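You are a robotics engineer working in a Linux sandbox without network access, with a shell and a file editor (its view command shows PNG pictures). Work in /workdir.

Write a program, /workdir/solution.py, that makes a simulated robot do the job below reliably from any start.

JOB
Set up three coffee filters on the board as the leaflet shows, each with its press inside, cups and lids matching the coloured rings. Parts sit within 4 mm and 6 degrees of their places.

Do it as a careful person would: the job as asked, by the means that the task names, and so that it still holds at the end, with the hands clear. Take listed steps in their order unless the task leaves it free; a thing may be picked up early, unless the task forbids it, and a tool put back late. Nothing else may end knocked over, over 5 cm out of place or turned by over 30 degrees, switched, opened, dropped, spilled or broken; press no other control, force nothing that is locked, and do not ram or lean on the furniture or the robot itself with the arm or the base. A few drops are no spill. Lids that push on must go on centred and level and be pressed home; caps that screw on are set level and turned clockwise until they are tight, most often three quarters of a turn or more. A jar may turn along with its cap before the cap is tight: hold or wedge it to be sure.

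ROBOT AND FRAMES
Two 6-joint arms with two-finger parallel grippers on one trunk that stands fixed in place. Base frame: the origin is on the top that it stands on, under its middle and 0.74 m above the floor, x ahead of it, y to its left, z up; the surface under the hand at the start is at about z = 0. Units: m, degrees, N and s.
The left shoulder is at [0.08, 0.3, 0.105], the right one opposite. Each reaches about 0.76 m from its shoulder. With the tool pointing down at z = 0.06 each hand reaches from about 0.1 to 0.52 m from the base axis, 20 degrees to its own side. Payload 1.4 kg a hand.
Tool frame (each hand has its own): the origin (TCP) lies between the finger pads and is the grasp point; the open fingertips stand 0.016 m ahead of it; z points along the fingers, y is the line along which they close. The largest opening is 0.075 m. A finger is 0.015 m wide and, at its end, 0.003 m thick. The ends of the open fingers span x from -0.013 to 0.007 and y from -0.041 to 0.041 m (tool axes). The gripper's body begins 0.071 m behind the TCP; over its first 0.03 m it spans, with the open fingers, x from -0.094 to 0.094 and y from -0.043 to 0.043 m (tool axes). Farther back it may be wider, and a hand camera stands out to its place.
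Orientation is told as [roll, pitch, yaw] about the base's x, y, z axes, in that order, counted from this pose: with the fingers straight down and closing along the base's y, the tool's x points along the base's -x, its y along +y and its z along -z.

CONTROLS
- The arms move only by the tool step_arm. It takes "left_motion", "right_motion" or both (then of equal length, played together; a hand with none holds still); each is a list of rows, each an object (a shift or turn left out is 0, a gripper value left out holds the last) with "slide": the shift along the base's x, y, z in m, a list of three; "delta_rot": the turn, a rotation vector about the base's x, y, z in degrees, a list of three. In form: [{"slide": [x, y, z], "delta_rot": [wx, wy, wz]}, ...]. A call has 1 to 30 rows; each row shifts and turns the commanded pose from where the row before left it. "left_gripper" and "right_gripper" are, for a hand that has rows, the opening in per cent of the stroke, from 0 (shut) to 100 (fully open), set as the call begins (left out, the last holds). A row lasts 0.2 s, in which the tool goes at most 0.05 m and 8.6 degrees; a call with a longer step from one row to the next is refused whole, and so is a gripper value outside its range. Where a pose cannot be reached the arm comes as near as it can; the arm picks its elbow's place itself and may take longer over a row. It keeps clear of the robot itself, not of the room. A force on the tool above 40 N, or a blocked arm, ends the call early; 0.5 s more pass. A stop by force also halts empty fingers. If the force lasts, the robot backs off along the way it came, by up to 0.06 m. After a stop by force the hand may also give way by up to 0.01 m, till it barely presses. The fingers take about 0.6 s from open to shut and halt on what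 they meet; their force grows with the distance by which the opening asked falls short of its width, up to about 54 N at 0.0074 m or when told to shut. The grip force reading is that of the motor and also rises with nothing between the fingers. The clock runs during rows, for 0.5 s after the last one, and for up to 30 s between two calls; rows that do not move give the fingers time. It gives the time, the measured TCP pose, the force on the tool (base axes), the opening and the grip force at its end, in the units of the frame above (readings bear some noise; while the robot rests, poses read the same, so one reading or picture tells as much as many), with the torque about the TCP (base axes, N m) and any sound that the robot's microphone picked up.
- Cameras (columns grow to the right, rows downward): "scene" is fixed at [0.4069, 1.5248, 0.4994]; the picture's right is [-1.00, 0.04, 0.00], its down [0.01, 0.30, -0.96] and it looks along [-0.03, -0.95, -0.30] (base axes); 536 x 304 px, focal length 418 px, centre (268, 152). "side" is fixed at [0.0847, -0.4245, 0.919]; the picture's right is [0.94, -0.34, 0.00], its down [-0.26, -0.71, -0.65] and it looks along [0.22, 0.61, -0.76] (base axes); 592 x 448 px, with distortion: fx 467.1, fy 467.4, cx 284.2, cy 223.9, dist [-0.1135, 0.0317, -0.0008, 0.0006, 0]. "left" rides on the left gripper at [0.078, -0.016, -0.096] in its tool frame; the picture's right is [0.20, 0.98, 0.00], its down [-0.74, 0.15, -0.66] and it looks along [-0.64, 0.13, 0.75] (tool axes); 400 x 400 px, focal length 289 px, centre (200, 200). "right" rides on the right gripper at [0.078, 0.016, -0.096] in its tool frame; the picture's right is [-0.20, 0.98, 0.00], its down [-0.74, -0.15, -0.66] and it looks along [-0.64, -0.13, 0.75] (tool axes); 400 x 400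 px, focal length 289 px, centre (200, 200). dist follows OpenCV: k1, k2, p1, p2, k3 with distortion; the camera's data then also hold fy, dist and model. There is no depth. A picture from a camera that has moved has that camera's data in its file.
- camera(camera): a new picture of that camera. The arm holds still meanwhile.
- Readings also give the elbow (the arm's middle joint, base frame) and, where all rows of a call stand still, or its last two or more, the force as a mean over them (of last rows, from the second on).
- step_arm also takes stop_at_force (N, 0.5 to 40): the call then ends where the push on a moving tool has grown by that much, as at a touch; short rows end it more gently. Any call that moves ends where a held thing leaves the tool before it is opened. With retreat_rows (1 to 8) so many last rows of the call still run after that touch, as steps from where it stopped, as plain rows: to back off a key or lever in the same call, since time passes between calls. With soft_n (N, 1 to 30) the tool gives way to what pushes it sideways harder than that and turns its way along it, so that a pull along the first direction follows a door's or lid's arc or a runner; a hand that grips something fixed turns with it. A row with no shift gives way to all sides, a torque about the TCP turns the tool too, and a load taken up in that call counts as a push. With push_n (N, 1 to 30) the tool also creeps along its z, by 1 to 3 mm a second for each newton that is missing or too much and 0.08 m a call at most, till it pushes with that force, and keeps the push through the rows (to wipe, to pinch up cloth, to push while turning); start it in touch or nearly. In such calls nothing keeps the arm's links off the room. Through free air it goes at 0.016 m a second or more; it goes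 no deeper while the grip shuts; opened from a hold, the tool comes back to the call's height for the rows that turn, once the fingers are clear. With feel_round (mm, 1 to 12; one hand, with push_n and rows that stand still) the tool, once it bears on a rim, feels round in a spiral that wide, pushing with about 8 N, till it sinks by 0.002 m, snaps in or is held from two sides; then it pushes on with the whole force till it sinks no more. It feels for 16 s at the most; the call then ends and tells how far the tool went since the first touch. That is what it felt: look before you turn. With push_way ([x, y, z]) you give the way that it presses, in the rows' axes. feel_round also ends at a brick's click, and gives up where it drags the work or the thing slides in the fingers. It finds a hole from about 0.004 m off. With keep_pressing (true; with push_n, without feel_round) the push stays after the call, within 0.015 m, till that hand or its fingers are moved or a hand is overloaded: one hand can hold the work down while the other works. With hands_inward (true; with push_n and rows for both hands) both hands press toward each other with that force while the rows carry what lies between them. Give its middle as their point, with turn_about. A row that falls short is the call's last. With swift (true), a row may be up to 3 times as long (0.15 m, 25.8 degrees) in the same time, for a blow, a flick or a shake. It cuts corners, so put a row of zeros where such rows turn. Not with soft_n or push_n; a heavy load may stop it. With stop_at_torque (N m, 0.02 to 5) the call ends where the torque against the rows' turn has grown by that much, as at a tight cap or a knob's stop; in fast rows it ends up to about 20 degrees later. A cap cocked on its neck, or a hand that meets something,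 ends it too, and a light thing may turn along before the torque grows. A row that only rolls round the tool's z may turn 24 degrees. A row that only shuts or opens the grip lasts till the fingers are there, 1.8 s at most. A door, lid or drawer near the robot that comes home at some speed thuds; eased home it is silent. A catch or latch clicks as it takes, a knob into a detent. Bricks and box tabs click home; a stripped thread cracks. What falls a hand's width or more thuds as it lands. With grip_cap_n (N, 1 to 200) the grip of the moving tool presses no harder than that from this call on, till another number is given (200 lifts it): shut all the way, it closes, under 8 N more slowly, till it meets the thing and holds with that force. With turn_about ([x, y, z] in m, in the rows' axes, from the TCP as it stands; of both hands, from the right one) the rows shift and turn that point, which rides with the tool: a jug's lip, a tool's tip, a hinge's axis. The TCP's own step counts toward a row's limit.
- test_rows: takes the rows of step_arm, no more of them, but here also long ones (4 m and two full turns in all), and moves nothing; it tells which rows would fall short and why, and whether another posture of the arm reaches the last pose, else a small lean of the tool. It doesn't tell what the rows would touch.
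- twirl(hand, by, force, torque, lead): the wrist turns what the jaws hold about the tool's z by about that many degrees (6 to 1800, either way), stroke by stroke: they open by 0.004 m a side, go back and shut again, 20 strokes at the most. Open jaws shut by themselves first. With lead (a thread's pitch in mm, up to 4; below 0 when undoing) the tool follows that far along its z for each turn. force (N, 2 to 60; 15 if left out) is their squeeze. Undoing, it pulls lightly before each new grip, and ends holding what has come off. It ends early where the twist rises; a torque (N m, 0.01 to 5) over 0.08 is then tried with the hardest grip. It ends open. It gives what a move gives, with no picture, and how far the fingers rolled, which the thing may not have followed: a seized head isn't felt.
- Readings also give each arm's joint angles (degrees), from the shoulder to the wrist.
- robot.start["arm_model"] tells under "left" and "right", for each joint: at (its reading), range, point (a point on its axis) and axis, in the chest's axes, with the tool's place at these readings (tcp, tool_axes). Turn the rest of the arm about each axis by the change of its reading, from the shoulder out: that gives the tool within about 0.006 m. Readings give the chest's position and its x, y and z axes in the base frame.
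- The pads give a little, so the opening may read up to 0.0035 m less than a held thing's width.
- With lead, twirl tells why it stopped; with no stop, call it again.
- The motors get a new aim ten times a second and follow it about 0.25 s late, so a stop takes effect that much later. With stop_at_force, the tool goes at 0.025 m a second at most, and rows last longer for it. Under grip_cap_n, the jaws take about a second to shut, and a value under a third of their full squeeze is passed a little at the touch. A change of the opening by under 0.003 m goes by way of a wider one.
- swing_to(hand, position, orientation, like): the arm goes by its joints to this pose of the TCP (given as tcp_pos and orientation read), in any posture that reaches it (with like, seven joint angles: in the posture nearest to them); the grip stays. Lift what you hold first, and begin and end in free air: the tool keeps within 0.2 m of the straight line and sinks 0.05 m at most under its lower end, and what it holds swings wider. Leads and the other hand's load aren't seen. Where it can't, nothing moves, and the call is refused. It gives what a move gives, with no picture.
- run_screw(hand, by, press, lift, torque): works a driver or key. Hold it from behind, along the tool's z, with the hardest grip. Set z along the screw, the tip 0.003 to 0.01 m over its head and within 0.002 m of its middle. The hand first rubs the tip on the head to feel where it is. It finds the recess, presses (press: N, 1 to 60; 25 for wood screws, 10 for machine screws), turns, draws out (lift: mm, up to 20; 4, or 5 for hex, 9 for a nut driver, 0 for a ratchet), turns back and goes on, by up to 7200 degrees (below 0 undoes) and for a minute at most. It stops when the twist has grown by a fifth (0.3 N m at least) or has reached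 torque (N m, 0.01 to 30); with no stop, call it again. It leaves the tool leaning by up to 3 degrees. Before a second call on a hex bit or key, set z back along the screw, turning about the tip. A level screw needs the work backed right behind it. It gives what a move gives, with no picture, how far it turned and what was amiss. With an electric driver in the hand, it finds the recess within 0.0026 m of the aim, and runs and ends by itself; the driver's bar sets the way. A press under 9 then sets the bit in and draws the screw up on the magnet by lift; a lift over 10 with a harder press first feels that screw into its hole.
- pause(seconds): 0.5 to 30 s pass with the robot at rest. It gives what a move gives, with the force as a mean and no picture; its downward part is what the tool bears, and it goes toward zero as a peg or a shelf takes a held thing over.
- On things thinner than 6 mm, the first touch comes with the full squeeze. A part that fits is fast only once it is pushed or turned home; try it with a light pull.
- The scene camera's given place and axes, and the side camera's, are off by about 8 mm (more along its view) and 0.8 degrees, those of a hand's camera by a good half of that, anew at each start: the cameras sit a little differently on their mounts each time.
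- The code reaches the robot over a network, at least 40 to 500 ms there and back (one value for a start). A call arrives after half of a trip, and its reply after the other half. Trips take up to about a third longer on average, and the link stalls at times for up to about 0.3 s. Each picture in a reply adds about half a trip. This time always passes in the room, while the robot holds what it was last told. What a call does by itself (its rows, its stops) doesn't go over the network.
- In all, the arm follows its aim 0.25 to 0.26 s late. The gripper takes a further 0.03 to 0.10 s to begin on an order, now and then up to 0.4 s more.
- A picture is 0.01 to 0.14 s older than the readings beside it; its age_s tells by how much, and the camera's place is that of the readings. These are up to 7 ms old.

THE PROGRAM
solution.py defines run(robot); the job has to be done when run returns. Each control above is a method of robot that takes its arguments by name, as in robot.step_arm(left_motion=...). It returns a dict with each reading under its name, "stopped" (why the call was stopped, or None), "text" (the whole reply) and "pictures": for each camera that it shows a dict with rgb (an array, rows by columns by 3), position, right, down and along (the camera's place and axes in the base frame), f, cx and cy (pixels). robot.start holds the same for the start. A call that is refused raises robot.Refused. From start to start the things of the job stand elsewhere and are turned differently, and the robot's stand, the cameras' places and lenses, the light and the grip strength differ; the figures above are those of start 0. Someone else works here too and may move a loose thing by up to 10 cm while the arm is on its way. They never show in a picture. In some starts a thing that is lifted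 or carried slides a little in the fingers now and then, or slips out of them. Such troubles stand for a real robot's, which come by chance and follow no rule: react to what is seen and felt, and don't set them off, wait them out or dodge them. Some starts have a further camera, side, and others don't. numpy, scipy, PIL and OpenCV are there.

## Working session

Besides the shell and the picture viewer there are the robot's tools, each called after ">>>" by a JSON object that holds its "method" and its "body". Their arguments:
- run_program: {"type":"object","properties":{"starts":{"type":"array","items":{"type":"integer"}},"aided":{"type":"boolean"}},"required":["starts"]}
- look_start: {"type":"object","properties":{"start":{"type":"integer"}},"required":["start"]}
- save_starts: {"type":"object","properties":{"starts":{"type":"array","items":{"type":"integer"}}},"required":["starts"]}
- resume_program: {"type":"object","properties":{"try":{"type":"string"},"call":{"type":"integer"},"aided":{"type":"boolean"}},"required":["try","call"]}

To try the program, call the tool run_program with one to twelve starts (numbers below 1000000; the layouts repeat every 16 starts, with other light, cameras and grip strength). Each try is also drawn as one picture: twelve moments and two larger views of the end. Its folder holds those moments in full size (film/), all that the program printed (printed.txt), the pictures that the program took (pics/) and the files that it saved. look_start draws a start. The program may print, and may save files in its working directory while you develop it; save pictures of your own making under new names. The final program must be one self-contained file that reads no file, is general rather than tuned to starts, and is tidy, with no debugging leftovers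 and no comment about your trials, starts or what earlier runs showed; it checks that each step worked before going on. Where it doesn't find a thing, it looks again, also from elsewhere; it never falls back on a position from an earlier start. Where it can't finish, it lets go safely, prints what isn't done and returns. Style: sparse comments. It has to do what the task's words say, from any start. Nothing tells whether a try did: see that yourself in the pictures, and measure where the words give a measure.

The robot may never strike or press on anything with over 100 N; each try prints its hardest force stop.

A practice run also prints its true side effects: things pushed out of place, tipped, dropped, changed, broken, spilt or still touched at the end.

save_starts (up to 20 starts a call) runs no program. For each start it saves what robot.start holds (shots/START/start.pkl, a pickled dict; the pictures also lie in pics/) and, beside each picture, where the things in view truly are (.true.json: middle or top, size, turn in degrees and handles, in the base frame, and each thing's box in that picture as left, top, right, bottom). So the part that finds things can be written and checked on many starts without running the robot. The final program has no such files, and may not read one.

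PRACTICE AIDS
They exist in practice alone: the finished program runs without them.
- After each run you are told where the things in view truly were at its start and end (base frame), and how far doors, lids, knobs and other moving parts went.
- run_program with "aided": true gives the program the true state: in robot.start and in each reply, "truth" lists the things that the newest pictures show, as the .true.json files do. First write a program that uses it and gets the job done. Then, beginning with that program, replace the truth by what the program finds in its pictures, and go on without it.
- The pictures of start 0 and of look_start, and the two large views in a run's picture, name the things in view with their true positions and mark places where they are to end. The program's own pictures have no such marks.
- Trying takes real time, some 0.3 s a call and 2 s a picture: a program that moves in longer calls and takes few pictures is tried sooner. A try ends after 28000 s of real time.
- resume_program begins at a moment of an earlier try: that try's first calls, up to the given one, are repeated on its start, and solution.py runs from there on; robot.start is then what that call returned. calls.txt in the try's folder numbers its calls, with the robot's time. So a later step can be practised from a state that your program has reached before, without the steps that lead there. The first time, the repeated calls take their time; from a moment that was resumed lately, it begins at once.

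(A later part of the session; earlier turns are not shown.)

```bash
cd /workdir && cat src/f_plan.py src/g_arm.py
```

```text
class Grasp:
    """How a kind of part is held and seated; lengths in mm.

    point lies in the tool frame and comes within slack of the part's axis at the given level. seat
    is the height of the part's foot over the foot of what it sits on; it enters that at entry.
    tilts bound the fingers' lean in degrees when it is seated.
    """

    def __init__(self, point, level, slack, width, opening, release, back, seat, entry, tilts):
        self.point, self.tilts = np.array(point) * MM, tilts
        self.level, self.slack, self.width, self.opening, self.release, self.back, self.seat, self.entry = (
            np.array([level, slack, width, opening, release, back, seat, entry]) * MM)

    def pose(self, foot, R):
        return foot + self.level * UP - apply(R, self.point)

    def depth(self, base):
        return self.entry - self.seat if base else 0

    def hover(self, base):
        return self.depth(base) + 0.021

    def away(self, R):
        """The shift back along the fingers that takes them clear of the part."""
        return R[..., 2] / np.minimum(R[..., 2:, 2], -0.55) * self.back


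GRASPS = {
    'glass': Grasp((-2, 0, 0), 58, 2.2, 57, 75, 72, 50, 19, 31, (-5, 45)),
    'cup': Grasp((-2, 0, 0), 44, 2.2, 56, 75, 72, 48, 69.2, 75, (-5, 45)),
    'press': Grasp((-1, 0, 6), 25, 1.4, 12, 36, 22, 42, 22, 58, (5, 33)),
    'lid': Grasp((-1, 0, 6), 28.5, 1.4, 14, 36, 32, 36, 52, 58, (-5, 33)),
}
TILTS, TURNS = np.arange(-10, 65, 2) * DEG, np.arange(-100, 101, 5) * DEG


def hand_balls(width, lens):
    """Points with radii that cover the hand, in the tool frame."""
    balls = [(0.085, lens[1] + y, -0.107, 0.02) for y in (-0.009, 0.009)] + [(0.04, lens[1] / 2, -0.125, 0.02)]
    balls += [(-0.0445, 0, z, 0.045) for z in (-0.11, -0.15, -0.19)]
    for side in (-1, 1):
        for z in (0.015, 0, -0.015, -0.03, -0.046, -0.062):
            far, thick = (np.interp(-z, -FINGER[:, 0], FINGER[:, k]) for k in (1, 2))
            balls += [(x, side * (width + thick) / 2, z, thick / 2 * (z < 0)) for x in (FINGER_EDGE, far)]
        balls += [(x, side * y, -0.082, 0.018) for x in (-0.078, -0.045, -0.012) for y in (0.02, 0.055)]
    return np.array(balls)


def box_distance(X, middle, axes, half):
    d = abs((X - middle) @ axes) - half
    return norm(np.maximum(d, 0)) + np.minimum(d.max(-1), 0)


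def rod_distance(X, a, b):
    along = np.clip(dot(X - a, b - a) / dot(b - a, b - a), 0, 1)[..., None]
    return norm(X - a - along * (b - a))


class Planner:
    """Chooses postures and ways that keep clear of everything known."""

    def __init__(self, world, sight):
        self.world, self.sight, self.foot = world, sight, world.chain.foot
        self.random, self.barred, self.area = np.random.default_rng(0), np.zeros((0, 6)), None

    def columns(self, skip):
        """Obstacles as upright cylinders: x, y, radius, bottom, top."""
        other = self.foot * [1, -1, 1]
        columns = [(0, 0, 0.056, 0, 0.075), (0, 0, 0.024, 0, 0.12), (-0.03, 0, 0.03, 0, 1),
                   (*other[:2], 0.09, 0, 0.5)]
        for thing in self.world.things:
            if thing.found and thing not in skip:
                x, y, z = self.world.place(thing)
                columns += [(x, y, r, z + low, z + high) for r, low, high in thing.shape.bulk]
        return np.array(columns)

    def distance(self, X, skip):
        """How far points are from the obstacles, the board and the leaflet behind it."""
        c = self.columns(skip)
        out = np.hypot(X[..., :1] - c[:, 0], X[..., 1:2] - c[:, 1]) - c[:, 2]
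        over = np.maximum(X[..., 2:] - c[:, 4], c[:, 3] - X[..., 2:])
        d = np.where((out > 0) & (over > 0), np.hypot(out, over), np.maximum(out, over)).min(-1)
        board = self.sight.board()
        if board:
            middle, axes = board
            d = np.minimum(d, box_distance(X, middle + 0.31 * axes[:, 1], axes, [0.36, 0.14, 0.28]))
            d = np.minimum(d, box_distance(X, middle, axes, BOARD))
        return d

    def clearance(self, q, width, skip=(), load=None):
        """The least gap round the hand and arm at each posture; load is points in the tool frame."""
        p, R, joints, _ = self.world.tool(q)
        balls = hand_balls(width, self.world.lens)
        if load is not None:
            balls = np.r_[balls, np.c_[load, 0 * load[:, 0]]]
        hand = p[:, None] + balls[:, :3] @ R.transpose(0, 2, 1)
        shoulder, elbow, knuckle = (joints[:, k, None] for k in (1, 2, 3))
        X = np.concatenate([hand, elbow + np.linspace(0, 1, 5)[:, None] * (knuckle - elbow)], 1)
        gap = np.minimum(self.distance(X, skip), X[..., 2]) - np.r_[balls[:, 3], [0.045] * 5]
        own = np.min([rod_distance(hand, shoulder, elbow) - 0.036, rod_distance(hand, self.foot, self.foot + 0.09 * UP) - 0.042,
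                      box_distance(hand, self.foot, np.eye(3), [0.036, 0.1, 0.02])], 0) - balls[:, 3]
        return np.min([gap.min(1), own.min(1), np.maximum(self.leeway(q, width), 0.002)], 0)

    def leeway(self, q, width):
        """How far the arm, as it reads its own posture, is from refusing to come nearer to the robot."""
        p, R, joints, _ = self.world.chain.forward(q)
        side = np.sign(self.world.lens[1])
        balls = np.array([(0.079, 0.02 * side, -0.115, 0.024), (0.06, 0.012 * side, -0.116, 0.022)] + [
            (x, s * y, z, r) for s in (-1, 1) for x, y, z, r in
            ((-0.001, width / 2 - 0.006, 0.003, 0.02), (-0.013, width / 2 + 0.007, -0.058, 0.03), (-0.075, 0.045, -0.056, 0.022))])
        X, shoulder = p[:, None] + balls[:, :3] @ R.transpose(0, 2, 1), joints[:, 1, None]
        gap = np.min([box_distance(X, self.foot, np.eye(3), [0.028, 0.106, 0.053]), norm(X - shoulder) - 0.041,
                      rod_distance(X, shoulder, joints[:, 2, None]) - 0.038, box_distance(X, 0, np.eye(3), [0.03, 0.028, 0.076]),
                      rod_distance(X, 0.034 * EX, UP - 0.335 * EX) - 0.019], 0) - balls[:, 3]
        return np.minimum(gap.min(1) + 0.002, 0.12 * norm(q[:, None] - self.barred).min(1, initial=9) - 0.006)

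    def bar(self, postures):
        """Keeps later plans away from postures that the arm would not or could not take."""
        self.barred = np.vstack([self.barred, postures])

    def cost(self, poses, R, width, skip):
        """The price of passing through tool places with the axes R; infinite where it can't."""
        q, room = self.world.joints(np.array(poses), R)
        room = room.min(0)
        gap = np.full(room.shape, -1.0)
        able = room > 1.5 * DEG
        if able.any():
            gap[able] = np.min([self.clearance(each[able], width, skip) for each in q], 0)
        cost = (np.maximum(0.022 - gap, 0) / 0.007) ** 2 + (np.maximum(7 * DEG - room, 0) / (3 * DEG)) ** 2
        return np.where(gap > 0.003, cost, np.inf)

    def headings(self, place, turns=TURNS):
        return heading(place - self.foot) + turns

    def pick_costs(self, part, foot):
        """Costs of taking a part that stands at foot, by tilt and turn."""
        grasp, R = GRASPS[part.kind], tool_axes(self.headings(foot), TILTS[:, None])
        p = grasp.pose(foot, R)
        poses = [p + grasp.away(R) * s for s in (0, 0.5, 1)]
        return self.cost(poses, R, grasp.opening, [part, part.base] if part.base else [part]) + (TURNS / (45 * DEG)) ** 2

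    def place_costs(self, part, base, foot, R, p):
        """Costs of setting a part down at foot from the tool poses R, p."""
        grasp = GRASPS[part.kind]
        poses = [p, p + grasp.hover(base) * UP, p + grasp.away(R)]
        return self.cost(poses, R, grasp.release, [part, base] if base and part.kind == 'press' else [part])

    def upright_costs(self, part, base, foot):
        R = tool_axes(self.headings(foot), TILTS[:, None])
        return self.place_costs(part, base, foot, R, GRASPS[part.kind].pose(foot, R)) + (TURNS / (45 * DEG)) ** 2

    def seat(self, part, base):
        """Where a part's foot belongs: on its base, and as near the ring's middle as that allows."""
        below = self.world.place(base)
        inward = np.clip((self.world.place(base.root()) - below) * [0.5, 0.5, 0], -0.7 * MM, 0.7 * MM)
        return below + inward + GRASPS[part.kind].seat * UP

    def transfer(self, part, base):
        """The tool's axes for taking a part, and a spot on the table if it must be taken anew."""
        foot = self.world.place(part)
        pick = self.pick_costs(part, foot)
        least, most = np.array(GRASPS[part.kind].tilts) * DEG
        final = self.upright_costs(part, base, self.seat(part, base)).min(1) + ((TILTS / DEG - 22) / 10) ** 2
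        final[(TILTS < least) | (TILTS > most)] = np.inf
        total, spot = pick.min(1) + final, None
        if total.min() > 12:
            best = total.min()
            for place in self.free_spots(part):
                onward = (self.pick_costs(part, place).min(1) + final).min()
                if onward < 10:
                    costs = pick.min(1) + self.upright_costs(part, None, place).min(1) + onward + 8 + TILTS
                    if costs.min() < best:
                        best, total, spot = costs.min(), costs, place
        if not np.isfinite(total.min()):
            return None, None
        k = np.argmin(total)
        return tool_axes(self.headings(foot)[np.argmin(pick[k])], TILTS[k]), spot

    def free_spots(self, part):
        """Roomy places on the table among the parts, near the given one and easy to reach."""
        foot = self.world.place(part) * [1, 1, 0]
        grid = corners([np.arange(0, 0.7, 0.02), np.arange(-0.6, 0.6, 0.02), [0.0]])
        grid = grid[(grid[:, :2] @ self.area[:, :2].T + self.area[:, 2]).max(1) < 0.03]
        room = np.minimum(self.distance(grid + 0.005 * UP, [part]), norm(grid - self.foot) - 0.15)
        score = np.minimum(room, 0.11) - 0.1 * norm(grid - foot) - 0.5 * np.maximum(abs(norm(grid - self.foot) - 0.39) - 0.1, 0)
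        spots = []
        for i in np.argsort(-score):
            if room[i] > 0.06 and len(spots) < 6 and all(norm(grid[i] - s) > 0.06 for s in spots):
                spots.append(grid[i])
        return spots

    def stretch_costs(self, a, b, width, skip, load, up, doubts):
        """The price of going straight by the joints from each a to each b."""
        s = np.linspace(0, 1, 14)[:, None, None]
        q = a + s * (b - a)
        gap = self.clearance(q.reshape(-1, 6), width, skip, load).reshape(q.shape[:2])
        p, R = self.world.chain.forward(q)[:2]
        length = norm(np.diff(p, axis=0)).sum(0) + 0.08 * norm(b - a)
        risk = (np.maximum(0.035 - gap, 0) / 0.008) ** 2
        for thing in doubts:
            place = self.world.place(thing)
            low = np.maximum(thing.shape.height + 0.05 - p[..., 2], 0) * (norm((p - place)[..., :2]) < 0.18)
            risk += (low / 0.008) ** 2
        cost = length * (1 + risk.mean(0))
        free = gap[1:-1].min(0) > np.minimum(0.004 + 0.025 * length, np.minimum(gap[0], gap[-1]) - 0.001)
        if up is not None:
            free &= lean(R @ up).max(0) < np.maximum(lean(R[0] @ up), 6 * DEG) + 3 * DEG
        return np.where(free, cost, np.inf), length

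    def route(self, start, goal, width, skip, load, up, doubts):
        """Postures from start to goal. The load's axis up stays upright; doubts may have been moved."""
        args = width, skip, load, up, doubts
        (direct,), (length,) = self.stretch_costs(start[None], goal[None], *args)
        if direct < 1.6 * length + 0.1:
            return [goal]
        best, way = direct, [goal]
        for scatter in (0.02, 0.06, 0.12):
            first, last = (self.vias(q, up, scatter, width, skip, load) for q in (start, goal))
            out = self.stretch_costs(np.broadcast_to(start, first.shape), first, *args)[0]
            home = self.stretch_costs(last, np.broadcast_to(goal, last.shape), *args)[0]
            i, j = np.nonzero(np.isfinite(out[:, None] + home))
            some = self.random.permutation(len(i))[:150]
            if len(some):
                i, j = i[some], j[some]
                costs = out[i] + self.stretch_costs(first[i], last[j], *args)[0] + home[j]
                k = np.argmin(costs)
                if costs[k] < best:
                    best, way = costs[k], [first[i[k]], last[j[k]], goal]
            if best < 3 * length + 0.6:
                break
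        return way if np.isfinite(best) else None

    def vias(self, q, up, scatter, width, skip, load):
        """The posture itself and some in free air above and round it."""
        p, R = self.world.tool(q)[:2]
        n = 200
        shift = self.random.normal(0, scatter, (n, 3)) * [1, 1, 0]
        shift[:, 2] = self.random.uniform(min(p[2], 0.15), max(0.29, p[2] + 0.03), n) - p[2]
        turn = rot(self.random.normal(0, 5 * scatter, (n, 1)) * UP) @ R
        if up is None:
            turn = turn @ rot(self.random.normal(0, 0.1 + scatter, (n, 1)) * EY)
        vias, room = self.world.joints(p + shift, turn)
        vias = vias[room > 2 * DEG][:40]
        return np.r_[q[None], vias[self.clearance(vias, width, skip, load) > 0.015][:18]] if len(vias) else q[None]


class Lookout:
    """Chooses views from above that show the most of where wanted things may be."""
    GRID = corners([np.arange(-0.05, 0.86, 0.025), np.arange(-0.8, 0.81, 0.025), [0.0]])

    def __init__(self, planner):
        self.world, self.sight, self.planner = planner.world, planner.sight, planner
        free = np.pad(~self.sight.hand_mask(hand_hulls(0)), 1)
        self.room = cv2.distanceTransform(np.uint8(free), cv2.DIST_L2, 3)
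        self.unseen = np.ones(len(self.GRID))

    def chance(self, q, X):
        """How likely a part at each point X is to be made out from each posture."""
        p, R = self.world.tool(q)[:2]
        (lens, lens_axes), pic = self.world.mount(), self.sight.pic
        rays = X + 0.03 * UP - (p + R @ lens)[:, None]
        Y = rays @ R @ lens_axes
        depth = np.maximum(Y[..., 2], 0.01)
        u, v = np.clip(Y[..., :2] / depth[..., None] * pic.f + pic.centre + 1, 0, pic.size + 1).astype(int).transpose(2, 0, 1)
        whole = self.room[v, u] * depth / pic.f > 0.055
        return whole * np.interp(norm(rays), [0.35, 0.7], [0.8, 0.2]) * np.interp(lean(-unit(rays)), [0.3, 1], [1, 0.4])

    def looked(self, q):
        self.unseen *= 1 - self.chance(q[None], self.GRID)[0]

    def best(self, q, wanted, placed=()):
        """The next posture from which to look for wanted things, and at placed ones."""
        world, random, n = self.world, self.planner.random, 400
        board, odds = self.sight.board(), 0
        wide = np.exp(-0.5 * (norm(self.GRID - (board[0] if board else world.chain.foot + 0.3 * EX)) / 0.3) ** 2)
        for thing in wanted:
            near = np.exp(-0.5 * (norm((self.GRID - world.place(thing))[:, :2]) / 0.07) ** 2) * thing.found
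            each = (near + 0.005 * wide) * self.unseen * self.sight.workspace(self.GRID)
            odds = odds + each / each.sum()
        X = np.array([world.place(t) for t in placed] + list(self.GRID if wanted else []))
        odds = np.r_[np.ones(len(placed)), odds if wanted else []]

        turn, shoulder, height, side, roll = random.uniform([-100, -35, 58, 28, 90], [75, 25, 95, 52, 116], (n, 5)).T
        flip = random.choice([-1, 1], n)
        views = np.c_[turn, shoulder, height - shoulder, np.full(n, 84), 90 - flip * side, flip * roll] * DEG
        views = views[(self.planner.clearance(views, 0) > 0.04) & (world.tool(views)[0][:, 2] > 0.24)]
        return views[np.argmax(self.chance(views, X) @ odds * np.exp(-0.08 * norm(views - q)))]


class Setback(Exception):
    """A step didn't work; the part in question is tried again from the beginning."""


class Arm:
    """Moves one arm. A joint only turns once its aim leads it by more than its friction band."""
    BAND = np.array([[-0.3, -0.45, -0.5, -0.55, -0.35, -0.35], [0.25, 0.35, 0.35, 0.3, 0.2, 0.25]]) * DEG

    def __init__(self, robot, hand):
        self.robot, self.hand = robot, hand
        self.chain = Chain(robot.start, hand)
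        self.aim_pose = read_pose(robot.start, hand)
        self.aim = self.q = self.chain.inverse(*self.aim_pose)[0]
        self.way = np.zeros(6)
        self.usual, self.band, self.centred = self.BAND.copy(), self.BAND.copy(), np.zeros(6, bool)
        self.stopped, self.adrift = None, True
        self.width = robot.start[hand + '_gripper_width']

    def rows(self, postures):
        rows, (p, R) = [], self.aim_pose
        for next_p, next_R in zip(*self.chain.forward(np.array(postures))[:2]):
            rows.append({'slide': (next_p - p).tolist(), 'delta_rot': (rotvec(next_R @ R.T) / DEG).tolist()})
            p, R = next_p, next_R
        return rows

    def refuses(self, postures):
        """The numbers of the postures that the arm would fall short of."""
        reply = self.robot.test_rows(**{self.hand + '_motion': self.rows(postures)})
        short = re.search(r'fall short: row ([\d, ]+)', reply['text'])
        return [int(n) - 1 for n in re.findall(r'\d+', short[1])] if short else []

    def play(self, postures, width=None, **options):
        """Runs one row for each posture; tells whether all of them ran."""
        if width is not None:
            options[self.hand + '_gripper'] = float(np.clip(100 * width / STROKE, 0, 100))
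        postures = [*np.linspace(self.aim, postures[0], int(norm(postures[0] - self.aim) / (4 * DEG)) + 2)[1:-1], *postures]
        for i in range(0, len(postures), 30):
            part = postures[i:i + 30]
            reply = self.robot.step_arm(**{self.hand + '_motion': self.rows(part)}, **options)
            self.read(reply)
            short = reply['stopped'] or 'out of reach' in reply['text']
            self.aim = self.q + self.band.mean(0) if short else part[-1]
            self.aim_pose = self.chain.forward(self.aim)[:2]
            if short or self.adrift:
                self.anchor(reply)
            if short:
                self.centred, self.stopped = np.zeros(6, bool), reply['stopped']
                return False
        return True

    def read(self, reply):
        before, self.q = self.q, self.chain.inverse(*read_pose(reply, self.hand))[0]
        self.width = reply[self.hand + '_gripper_width']
        self.way = np.clip(self.way + (self.q - before) / (0.12 * DEG), -1, 1)

    def anchor(self, reply):
        """A call that ends early leaves the commanded pose unknown; this sets it outright."""
        p, R = self.aim_pose
        angles = Rotation.from_matrix(R @ TOOL_DOWN).as_euler('xyz', degrees=True)
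        try:
            self.read(self.robot.swing_to(hand=self.hand, position=p.tolist(), orientation=angles.tolist(),
                                          like=list(reply[self.hand + '_joint angles'])))
            self.adrift = False
        except self.robot.Refused:
            self.adrift = True

    def paced(self, way, pace, rows=None):
        """A posture for each row along the way, starting and ending gently."""
        nodes = np.array([self.q, *way])
        s = np.linspace(0, len(way), 20 * len(way) + 1)
        q = np.stack([np.interp(s, np.arange(len(nodes)), column) for column in nodes.T], 1)
        p, R = self.chain.forward(q)[:2]
        turn = norm(rotvec(R[1:] @ R[:-1].transpose(0, 2, 1)))
        along = np.r_[0, np.cumsum(np.maximum(norm(np.diff(p, axis=0)), 0.28 * turn) + 1e-9)]
        n = min(int(np.ceil(along[-1] / pace)), (rows or 999) - 4)
        speed = np.minimum(3, np.minimum(np.arange(n + 4), np.arange(n + 4)[::-1]) + 1) if n > 1 else np.ones(1)
        return np.stack([np.interp(np.cumsum(speed) / speed.sum() * along[-1], along, column) for column in q.T], 1)

    def follow(self, way, pace=0.03, width=None, **options):
        """Goes through postures by the joints; tells whether it got to the end."""
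        start = at = turned = self.q
        aims, direction, band = [], np.zeros(6), self.band
        rest = np.where(self.centred, np.clip(self.aim - start, *band), band.mean(0))
        for q in self.paced(way, pace):
            goes = abs(q - at) > 0.04 * DEG
            turned = np.where(goes & (np.sign(q - at) != direction), at, turned)
            direction, at = np.where(goes, np.sign(q - at), direction), np.where(goes, q, at)
            aims.append(at + np.select([direction < 0, direction > 0], band, rest))
        aims = np.clip(aims, *(self.chain.limits + [0.3 * DEG, -0.3 * DEG]).T)
        if not self.play([*aims, aims[-1]], width, **options):
            return not self.stopped and norm(self.aim_pose[0] - self.chain.forward(way[-1])[0]) < 6 * MM
        side, far = direction == np.array([[-1], [1]]), abs(at - turned) > 1.5 * DEG
        lead = self.aim - self.q
        self.usual = within(self.usual + 0.15 * (side & far) * (within(lead, self.usual, DEG) - self.usual), self.BAND, 0.7 * DEG)
        change = (side * (lead - band)).sum(0) * np.where(abs(self.q - start) < 0.05 * DEG, 1, 0.7)
        # With the elbow nearly straight the lead is mostly noise.
        change[1:4] *= np.interp(self.q[2], [30 * DEG, 55 * DEG], [0.4, 1])
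        self.band = within(band + np.where(side, change, change * np.where(far, 0.5, 0.2)), self.usual, 0.9 * DEG)
        self.way, self.centred = np.where(far, direction, self.way), direction == 0
        return True

    def grip(self, width, rows=4, **options):
        return self.play([self.aim] * rows, width, **options)
```

```bash
cd /workdir && cat src/h_job.py; cat dev/harness.py dev/an.py dev/a1.py
```

```text
SURVEY = np.array([[-70, -15, 80, 84, 50, 114], [-45, 5, 60, 84, 50, 114], [-20, -5, 68, 84, 50, 114],
                   [5, -15, 80, 84, 50, 114], [30, -5, 68, 84, 50, 114], [52, -25, 90, 84, 50, 114]]) * DEG
BASES = {'glass': 'ring', 'cup': 'glass', 'press': 'cup', 'lid': 'cup'}
SQUEEZE = 25


class Worker:
    """One arm with what it knows of the table."""

    def __init__(self, robot, hand):
        self.robot, self.hand, self.arm = robot, hand, Arm(robot, hand)
        self.world = World(self.arm.chain, hand)
        self.sight = Sight(self.world)
        self.planner = Planner(self.world, self.sight)
        self.sight.take(robot.start['pictures'][hand], self.arm.q, self.arm.way, self.arm.width)

    def rise(self):
        self.arm.follow([np.r_[self.arm.q[0], np.array([-5, 85, 84, 90]) * DEG, self.arm.q[5]]])

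    def park(self):
        self.arm.follow([np.array([-40, -20, 95, 84, 90, 0]) * DEG], width=STROKE)

    def look(self, discover=()):
        data = self.robot.camera(camera=self.hand)['pictures'][self.hand]
        self.sight.take(data, self.arm.q, self.arm.way, self.arm.width)
        if self.sight.held:
            self.sight.watch_grip()
        self.sight.track()
        if discover:
            self.sight.discover(discover)
        return self.sight.seen

    def tool(self):
        return self.world.tool(self.arm.q, self.arm.way)[:2]

    def check(self, done):
        held = self.sight.held
        if held and self.arm.width < GRASPS[held.kind].width - 6 * MM:
            p, R = self.tool()
            self.sight.let_go(np.r_[(p + R @ self.sight.in_tool()[0])[:2], 0, 0, 0], 10 * MM, None)
            held.misses = 2
            raise Setback(f'the {held} slipped out')
        if not done:
            self.planner.bar(self.arm.q)
            raise Setback('the arm was stopped')

    def travel(self, goal, width=None, beyond=(), target=None):
        """Goes to a posture by a free way, unless it or the postures beyond are out of reach."""
        held, load, up = self.sight.held, None, None
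        if held:
            foot, up = self.sight.in_tool()
            a, radius = np.arange(8) * np.pi / 4, held.shape.bulk[0, 0]
            load = foot + radius * np.c_[np.cos(a), np.sin(a), 0 * a] @ swing(UP, up).T
        doubts = [t for t in self.world.things if t is target or t.found and t.misses]
        for _ in range(4):
            way = self.planner.route(self.arm.q, goal, max(width or 0, self.arm.width), [held], load, up, doubts)
            if way is None:
                break
            postures = np.array([*self.arm.paced(way, 0.04, 24), *beyond])
            refused = self.arm.refuses(postures)
            if not refused:
                self.check(self.arm.follow(way, 0.022 if held else 0.035, width))
                return True
            self.planner.bar(postures[refused])
            if refused[-1] >= len(postures) - len(beyond) - 1:
                return False
        self.planner.bar(goal)
        return False

    def slide(self, p, R, pace=0.01):
        """Takes the tool along a straight line to its true pose p, R."""
        here, axes = self.tool()
        s = np.linspace(0, 1, int(norm(p - here) / 0.015) + 2)[1:, None]
        way, room = self.world.joints(here + s * (p - here), rot(s * rotvec(R @ axes.T)) @ axes, self.arm.way)
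        self.check(room.min() > -1 * DEG and self.arm.follow(list(way), pace))

    def levers(self, point):
        """A point of the tool, and how each joint moves it."""
        p, R, points, axes = self.world.tool(self.arm.q, self.arm.way)
        return p + R @ point, cross(axes, p + R @ point - points)

    def trim(self, point, goal, tolerance, tries=5):
        """Brings a point of the tool to goal by the first three joints; gives what is left."""
        for attempt in range(tries + 1):
            place, levers = self.levers(point)
            error, J = goal - place, levers[:3]
            if norm(error / tolerance) < 1 or attempt == tries:
                return error
            step = np.linalg.solve(J @ J.T + 1e-4 * np.eye(3), J @ error)
            step[abs(step) * norm(J) < 0.35 * min(tolerance)] = 0
            self.check(self.arm.follow([self.arm.q + np.r_[step, 0, 0, 0]], 0.005))

    def sink(self, point, level):
        """Lowers a point of the tool by the shoulder alone: the other joints' friction can't lead it astray."""
        for _ in range(2):
            place, levers = self.levers(point)
            if place[2] > level + 1 * MM:
                self.check(self.arm.follow([self.arm.q + np.eye(6)[1] * (level - place[2]) / levers[1, 2]], 0.004))

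    def finds_board(self, views):
        """Looks for the board from above, and tells whether it lies on this arm's side."""
        for goal in views:
            self.arm.follow([goal], 0.035, 0)
            self.look(SHAPES)
            rings = [self.world.place(t) for t in self.world.of_kind('ring') if t.found]
            if rings:
                return np.mean(rings, 0)[1] * self.arm.chain.foot[1] > 0
        return False

    def survey(self):
        lookout = Lookout(self.planner)
        for goal in SURVEY[[1, 0, 3, 4, 5]]:
            self.arm.follow([goal], 0.035, 0)
            self.look(SHAPES)
            lookout.looked(self.arm.q)
        self.search(lookout, 24)
        self.planner.area = ConvexHull([self.world.place(t)[:2] for t in self.world.things]).equations

    def search(self, lookout, views):
        """Looks from ever new places till each loose thing has been seen twice where it now is."""
        for view in range(views + 1):
            wanted = [t for t in self.world.things if not t.base and (not t.found or t.misses > 1 or t.hits < 2)]
            if not wanted:
                return
            if view == views:
                raise Setback('not to be found: ' + ', '.join(map(str, wanted)))
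            self.note('search', *wanted)
            for thing in wanted:
                thing.misses += 1
            once = [t for t in wanted if t.found and t.hits == 1 and t.misses < 3]
            if self.travel(lookout.best(self.arm.q, [t for t in wanted if t not in once], once), 0):
                self.look(SHAPES)
                lookout.looked(self.arm.q)

    def inspect(self, parts):
        """Looks at parts on the board from above; gives those that it could not make out."""
        lookout, parts = Lookout(self.planner), list(parts)
        for _ in range(3):
            if parts and self.travel(lookout.best(self.arm.q, [], parts), 0):
                seen = self.look()
                parts = [t for t in parts if t not in seen]
        if parts: self.note('inspect unseen', *parts)
        return parts

    def posture(self, p, R):
        return self.world.joints(p, R)[0]

    def approach(self, part, base):
        """Brings the open hand before a part; gives its axes, and a spot if the part needs a second grip."""
        grasp, planned = GRASPS[part.kind], self.world.place(part)
        for _ in range(30):
            R, spot = self.planner.transfer(part, base)
            if R is None:
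                break
            p = grasp.pose(planned, R)
            beyond = self.posture(np.array([p + grasp.away(R) / 2, p - 1.5 * MM * UP]), R)
            if self.travel(self.posture(p + grasp.away(R), R), grasp.opening, beyond, part):
                if part not in self.look():
                    part.misses += 2
                    raise Setback(f'the {part} is not where it was')
                if norm(self.world.place(part) - planned) > 8 * MM:
                    raise Setback(f'the {part} has moved')
                return R, spot
        self.planner.barred = self.planner.barred[:0]
        raise Setback(f'the {part} is out of reach')

    def pick(self, part, R):
        grasp, world, base = GRASPS[part.kind], self.world, part.base
        try:
            self.slide(grasp.pose(world.place(part), R), R)
            self.look()
            error = self.trim(grasp.point, world.place(part) + grasp.level * UP, np.full(3, grasp.slack))
            self.note('grasp', part, error)
            if part.misses or norm(error) > 3 * grasp.slack:
                raise Setback(f'the fingers did not get round the {part}')
            self.arm.grip(0, 6, grip_cap_n=SQUEEZE)
            if abs(self.arm.width - grasp.width) > 5 * MM:
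                raise Setback(f'the {part} was not caught')
        except Setback:
            self.leave(part, grasp.release if base else grasp.opening)
            raise
        self.sight.seize(part, self.arm.q, self.arm.way)
        self.look()
        p, R = self.tool()
        self.slide(p + (grasp.hover(base) * UP if base else 0.6 * grasp.away(R)), R)
        self.look()

    def carry_pose(self, foot, R):
        """The tool pose near the axes R at which the held part stands upright at foot."""
        place, up = self.sight.in_tool()
        axis = R @ up
        R = rot(unit(cross(axis, UP)) * lean(axis)[..., None]) @ R
        return foot - apply(R, place), R

    def carry(self, base, seat):
        """Takes the held part to a place over its seat."""
        part, planner = self.sight.held, self.planner
        grasp, R = GRASPS[part.kind], self.tool()[1]
        turns = planner.headings(seat) - heading(cross(R[:, 1], UP))
        poses, axes = self.carry_pose(seat, rot(turns[:, None] * UP) @ R)
        for _ in range(8):
            costs = planner.place_costs(part, base, seat, axes, poses) + (TURNS / (45 * DEG)) ** 2
            if not np.isfinite(costs.min()):
                break
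            p, R = poses[np.argmin(costs)], axes[np.argmin(costs)]
            beyond = self.posture(np.array([p - 4 * MM * UP, p + grasp.away(R)]), R)
            if self.travel(self.posture(p + grasp.hover(base) * UP, R), None, beyond):
                return
        raise Setback(f'no posture to set the {part} down')

    def line_up(self, mouth):
        """Holds the part where the shoulder will swing it through mouth(), by pictures that show both."""
        part, rise = self.sight.held, 7 * MM
        for attempt in range(6):
            point, before = self.sight.in_tool()[0], self.arm.q
            lever, shoulder = self.levers(point)[1][1], self.world.tool(before)[3][1]
            goal, tip = mouth() + lever / lever[2] * rise, rot(shoulder * rise / lever[2])
            if not attempt or lean(axis_of(self.world.pose(part)) @ tip) > 2.5 * DEG:
                R = tip @ self.carry_pose(goal, self.tool()[1])[1]
                self.slide(goal - R @ point, R)
            if attempt:
                error = self.trim(point, goal, np.array([0.8, 0.8, 2]) * MM)
                self.note('hover', part, error, part in self.sight.seen)
                if norm(error) > 7 * MM:
                    raise Setback(f'the {part} is held up')
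            if self.arm.q is before:
                break
            self.look()

    def lower(self, seat, depth):
        """Sets the held part on its seat; tells whether it got there."""
        part, point = self.sight.held, self.sight.in_tool()[0]
        deep = depth > 9 * MM
        self.sink(point, seat()[2] + (depth - 4 * MM if deep else -0.5 * MM))
        self.note('sunk', part, self.levers(point)[0] - seat())
        if deep and norm((self.levers(point)[0] - seat())[:2]) < 2.5 * MM:
            for left in np.arange(depth - 14 * MM, 3 * MM, -12 * MM).tolist() + [1 * MM]:
                self.slide(*self.carry_pose(seat() + left * UP, self.tool()[1]), 0.005)
                self.note('deep', part, self.levers(point)[0] - seat())
            self.sink(point, seat()[2] - 0.5 * MM)
        self.look()
        error = self.world.place(part) - seat()
        self.note('down', part, error, part in self.sight.seen, round(lean(axis_of(self.world.pose(part))) / DEG, 1))
        return norm(error[:2]) < 2.4 * MM and error[2] < 2.5 * MM

    def place(self, base, spot):
        part = self.sight.held
        grasp, world = GRASPS[part.kind], self.world

        def seat():
            return self.planner.seat(part, base) if base else spot

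        for _ in range(5):
            self.carry(base, seat())
            self.look()
            if base and base.misses:
                base.misses += 2
                raise Setback(f'the {base} is not where it was')
            if lean(axis_of(world.pose(part))) > 7 * DEG:
                continue
            try:
                self.line_up(lambda: seat() + (grasp.depth(base) - 2 * MM) * UP)
                if self.lower(seat, grasp.depth(base)) or not base:
                    break
            except Setback as trouble:
                if not self.sight.held:
                    raise
                print(trouble)
            p, R = self.tool()
            self.slide(p + (seat()[2] + grasp.hover(base) - (p + R @ self.sight.in_tool()[0])[2]) * UP, R)
        else:
            raise Setback(f'the {part} does not go into its place')
        self.arm.grip(grasp.release)
        self.sight.let_go(np.r_[world.place(part)[:2], seat()[2], 0, 0], 1.2 * MM if base else 3 * MM, base)
        self.leave(part, grasp.release)
        self.note('left', part, world.place(part) - seat(), part in self.sight.seen, round(lean(axis_of(world.pose(part))) / DEG, 1))

    def leave(self, part, width):
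        if self.arm.width < width - 2 * MM:
            self.arm.grip(width)
        p, R = self.tool()
        self.slide(p + GRASPS[part.kind].away(R), R, 0.012)
        self.look()

    def put_aside(self):
        part = self.sight.held
        for spot in self.planner.free_spots(part) if part else ():
            try:
                return self.place(None, spot)
            except Setback as trouble:
                print(trouble)
                if not self.sight.held:
                    return

    def note(self, *what):
        pass

    def seated(self, part):
        if part is None or part.misses > 1 and part.kind != 'press':
            return False
        pose, below = self.world.pose(part), self.world.place(part.base)
        off = max(norm((pose[:3] - place)[:2]) for place in (below, self.world.place(part.root())))
        high = pose[2] - below[2] - GRASPS[part.kind].seat
        return off < 3.2 * MM and abs(high) < 3 * MM and lean(axis_of(pose)) < 4 * DEG

    def recover(self):
        """Frees the hand and finds whatever has gone missing."""
        self.put_aside()
        gone = self.inspect(t for t in self.world.things if t.base and t.misses > 1 and t.kind != 'press')
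        self.search(Lookout(self.planner), 12)
        for thing in gone:
            if thing.misses > 1:
                thing.base = None
        self.search(Lookout(self.planner), 12)

    def set_up(self, kind, ring):
        world = self.world
        for _ in range(8):
            if self.seated(world.stacked(ring, kind)):
                return
            try:
                self.recover()
                base = world.stacked(ring, BASES[kind])
                if base is None:
                    break
                loose = [t for t in world.of_kind(kind) if not t.base and t.colour in (None, ring.colour)]
                part = world.stacked(ring, kind) or min(loose, key=lambda t: norm(world.place(t) - world.place(ring)))
                R, spot = self.approach(part, base)
                self.pick(part, R)
                self.place(base if spot is None else None, spot)
            except Setback as trouble:
                print(trouble)
        if not self.seated(world.stacked(ring, kind)):
            raise Setback(f'gave up on the {kind} of the {ring}')

    def work(self):
        rings = self.world.of_kind('ring')
        self.survey()
        for kind in GRASPS:
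            for ring in rings:
                self.set_up(kind, ring)
            for part in self.inspect(self.world.of_kind(kind)):
                part.misses += 2
            for ring in rings:
                self.set_up(kind, ring)

    def undone(self):
        return [f'{kind} on the {ring}' for kind in GRASPS for ring in self.world.of_kind('ring')
                if not self.seated(self.world.stacked(ring, kind))]


def run(robot):
    workers = [Worker(robot, hand) for hand in ('left', 'right')]
    for worker in workers:
        worker.rise()
    for views in (SURVEY[2:4], SURVEY):
        for worker, other in (workers, workers[::-1]):
            other.park()
            if worker.finds_board(views):
                try:
                    worker.work()
                except Setback as trouble:
                    print(trouble)
                    worker.put_aside()
                undone = worker.undone()
                print('Not done: ' + ', '.join(undone) if undone else 'All three filters are set up.')
                return
    print('Not done: the board was not found.')

import pickle, time, traceback
class Log:
    def __init__(s,robot): s.r=robot;s.L=[('start',{},robot.start)];s.start=robot.start;s.Refused=robot.Refused;s.t=0
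    def __getattr__(s,n):
        def f(**k):
            r=getattr(s.r,n)(**k);s.L.append((n,k,r));s.t=r.get('time_s',s.t)
            if n=='test_rows' and 'fall short' in r['text']: _say('REFUSED',r['text'][:130])
            if n=='step_arm' and (r['stopped'] or 'reach' in r['text']): _say('STOP',r['stopped'],[l for l in r['text'].split('\n') if 'reach' in l])
            return r
        return f
_lines=[];_snaps={};_rb=None;_print=print
def _say(*a):
    _lines.append('%d t%.0f '%(len(_rb.L)-1,_rb.t)+' '.join(str((x*1000).round(1).tolist()) if isinstance(x,np.ndarray) else str(x) for x in a))
def print(*a): _say('PRINT',*a);_print(len(_rb.L)-1,*a)
Worker.note=lambda self,*a:_say(*a)
_look=Worker.look
_bar=Planner.bar
def _state(w): return dict(x=w.world.x.copy(),P=w.world.P.astype(np.float64).copy(),wq=w.world.q,things=[(t.found,w.world.things.index(t.base) if t.base else None,t.hits,t.misses) for t in w.world.things],held=w.world.things.index(w.sight.held) if w.sight.held else None,grip=w.sight.grip)
def _look2(self,*a,**k):
    b=_state(self);r=_look(self,*a,**k);i=len(_rb.L)-1;e=_state(self);del e['P']
    _snaps[i]=dict(hand=self.hand,before=b,after=e,q=self.arm.q,way=self.arm.way,width=self.arm.width,discover=list(a[0]) if a else [],eye=self.sight.pic.eye,axes=self.sight.pic.axes,
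        fits=[(str(t),f.quality,f.share,f.support,any(f is x for x in r.values()),f.pose) for t,f in self.sight.log],caller=[f.name for f in traceback.extract_stack()[-3:-1]])
    return r
Worker.look=_look2
_run=run
def run(robot):
    global _rb
    _rb=Log(robot);t0=time.time();c0=time.process_time()
    try: _run(_rb)
    except Exception: _say(traceback.format_exc());_print(traceback.format_exc()[-600:])
    _say('END wall %.0f cpu %.0f'%(time.time()-t0,time.process_time()-c0))
    _blob=pickle.dumps((_rb.L,_snaps));[open('log.%d'%(i//30000000),'wb').write(_blob[i:i+30000000]) for i in range(0,len(_blob),30000000)];open('notes.txt','w').write('\n'.join(_lines)+'\n')
exec(open('/workdir/dev/lib.py').read())
class Run:
    def __init__(s,name):
        s.L,s.S=pickle.loads(b''.join(open(f,'rb').read() for f in sorted(glob.glob(f'/workdir/runs/{name}/log.*'))));s.st=s.L[0][2]
    def restore(s,i,when='before'):
        n=s.S[i];h=n['hand'];W=World(Chain(s.st,h),h);W.mount_known=True;S=Sight(W);b=n[when];W.x=b['x'].copy();W.P=n['before']['P'].copy();W.q=b['wq']
        for t,(f,ba,hi,mi) in zip(W.things,b['things']): t.found,t.base,t.hits,t.misses=f,None if ba is None else W.things[ba],hi,mi
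        S.held=None if b['held'] is None else W.things[b['held']];S.grip=b['grip'];return W,S,n
    def rgb(s,i): return s.L[i][2]['pictures'][s.S[i]['hand']]['rgb']
    def relook(s,i,discover=None):
        W,S,n=s.restore(i);S.take(s.L[i][2]['pictures'][n['hand']],n['q'],n['way'],n['width'])
        if S.held: S.watch_grip()
        S.track();d=n['discover'] if discover is None else discover
        if d: S.discover(d)
        return W,S
    def show(s,I,path='view/a.png',f=1,n=4,raw=False,crop=None):
        ims=[]
        for i in I:
            if raw: im=big(s.rgb(i),f)
            else: W,S=s.relook(i);im=overlay(s.rgb(i),S.log,S.seen,f)
            ims.append(im if crop is None else im[crop[1]*f:crop[3]*f,crop[0]*f:crop[2]*f])
        montage(ims,n,path,I)
def moves(r,h):
    ch=Chain(r.st,h);p,R=read_pose(r.st,h);q=c=ch.inverse(p,R)[0];out=[]
    for i,(n,k,rep) in enumerate(r.L):
        if n!='step_arm' or h+'_motion' not in k: continue
        C=[c]
        for row in k[h+'_motion']: p=p+row.get('slide',0);R=rot(np.array(row.get('delta_rot',[0,0,0]))*DEG)@R;C.append(ch.inverse(p,R)[0])
        q2=ch.inverse(*read_pose(rep,h))[0];out.append((i,np.array(C)/DEG,q/DEG,q2/DEG,rep));q,c=q2,C[-1]
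        if rep['stopped'] or 'out of reach' in rep['text']: p,R=read_pose(rep,h);c=q2
    return out
exec(open('/workdir/dev/an.py').read())
r=Run(sys.argv[1]);I=sorted(r.S)[:int(sys.argv[2])]
r.show(I,f=1,n=4)
for i in I: print(i,[(f[0],round(f[1],2),round(f[2],2),f[4]) for f in r.S[i]['fits']])
```

```bash
cd /workdir && timeout 200 python dev/a1.py 017_start45 12 | cut -c1-400
```

```text
7 []
9 [("('ring', 'gold')", np.float64(1.0), np.float64(1.0), True), ("('glass', '')", np.float64(0.78), np.float64(1.0), True), ("('cup', 'gold')", np.float64(0.94), np.float64(1.0), True), ("('lid', None)", np.float64(0.91), np.float64(1.0), False), ("('lid', 'red')", np.float64(0.87), np.float64(1.0), True), ("('lid', 'green')", np.float64(0.93), np.float64(1.0), True), ("('lid', 'gold')", np.float
12 [("('ring', None)", np.float64(1.0), np.float64(1.0), False), ("('ring', 'red')", np.float64(0.91), np.float64(1.0), True), ("('glass', '')", np.float64(0.82), np.float64(1.0), True), ("('cup', None)", np.float64(1.0), np.float64(1.0), False), ("('cup', 'red')", np.float64(0.98), np.float64(1.0), True), ("('cup', 'green')", np.float64(0.98), np.float64(1.0), True), ("('press', '')", np.float64(
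14 [('red cup', np.float64(1.0), np.float64(1.0), True), ('green cup', np.float64(0.96), np.float64(1.0), True), ('red lid', np.float64(0.9), np.float64(1.0), True), ('red ring', 0.0, np.float64(0.0), False), ('glass', np.float64(0.94), np.float64(1.0), True), ('press', 0.0, np.float64(0.19), False), ("('ring', 'green')", np.float64(0.94), np.float64(1.0), True), ("('press', '')", np.float64(0.96)
16 [('red cup', np.float64(0.98), np.float64(1.0), True), ('green ring', np.float64(0.95), np.float64(1.0), True), ('red lid', 0.0, np.float64(0.3), False), ('red ring', 0.0, np.float64(0.0), False), ('green cup', np.float64(0.99), np.float64(0.83), True), ('press', np.float64(0.99), np.float64(1.0), True), ('press', np.float64(0.95), np.float64(1.0), True), ('glass', np.float64(0.78), np.float64(
18 [('red ring', np.float64(0.79), np.float64(0.59), True), ('red lid', 0.0, np.float64(0.26), False), ('green ring', np.float64(0.95), np.float64(0.93), True), ('gold lid', np.float64(0.33), np.float64(0.39), False), ('red cup', 0.0, np.float64(0.0), False), ('press', 0.0, np.float64(0.0), False), ('press', np.float64(0.9), np.float64(0.78), False), ('press', 0.0, np.float64(0.0), False), ('glass
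20 [('red ring', 0.0, np.float64(0.0), False), ('green lid', np.float64(1.0), np.float64(1.0), True), ('red lid', 0.0, np.float64(0.0), False), ('gold cup', np.float64(0.94), np.float64(1.0), True), ('green ring', 0.0, np.float64(0.0), False), ('glass', np.float64(0.94), np.float64(1.0), True), ('press', 0.0, np.float64(0.0), False), ('press', 0.0, np.float64(0.0), False), ('glass', np.float64(0.8
22 [('green lid', 0.0, np.float64(0.0), False), ('gold cup', np.float64(0.99), np.float64(1.0), True), ('red ring', np.float64(0.96), np.float64(0.4), True), ('red lid', 0.0, np.float64(0.0), False), ('green ring', 0.0, np.float64(0.0), False), ('glass', np.float64(0.94), np.float64(0.22), False), ('glass', np.float64(0.95), np.float64(1.0), True), ('press', 0.0, np.float64(0.0), False), ('press',
25 [('green ring', np.float64(1.0), np.float64(1.0), True), ('red lid', np.float64(0.56), np.float64(1.0), False), ('gold lid', np.float64(1.0), np.float64(1.0), True), ('red ring', np.float64(0.99), np.float64(1.0), True), ('green lid', np.float64(1.0), np.float64(0.42), False), ('press', 0.0, np.float64(0.28), False), ('press', np.float64(0.9), np.float64(1.0), True), ('press', np.float64(0.92),
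28 [('gold lid', np.float64(1.0), np.float64(1.0), True), ('red cup', np.float64(1.0), np.float64(0.43), True), ('green ring', 0.0, np.float64(0.0), False), ('press', np.float64(0.92), np.float64(0.59), False), ('press', 0.0, np.float64(0.0), False), ('glass', 0.0, np.float64(0.15), False), ("('lid', 'red')", np.float64(1.0), np.float64(1.0), False)]
31 [('green ring', np.float64(1.0), np.float64(0.45), True), ('red lid', np.float64(0.59), np.float64(1.0), False), ('gold lid', 0.0, np.float64(0.0), False), ('red ring', np.float64(0.9), np.float64(1.0), True), ('red cup', np.float64(0.97), np.float64(0.74), True), ('green cup', np.float64(0.97), np.float64(1.0), True), ('green lid', 0.0, np.float64(0.0), False), ('press', 0.0, np.float64(0.23),
34 [('red lid', np.float64(0.7), np.float64(1.0), False), ('green ring', np.float64(0.71), np.float64(0.37), False), ('red ring', np.float64(0.91), np.float64(1.0), True), ('gold lid', np.float64(1.0), np.float64(0.65), False), ('green lid', np.float64(1.0), np.float64(0.42), False), ('red cup', np.float64(1.0), np.float64(1.0), True), ('green cup', np.float64(0.95), np.float64(1.0), True), ('pres
```

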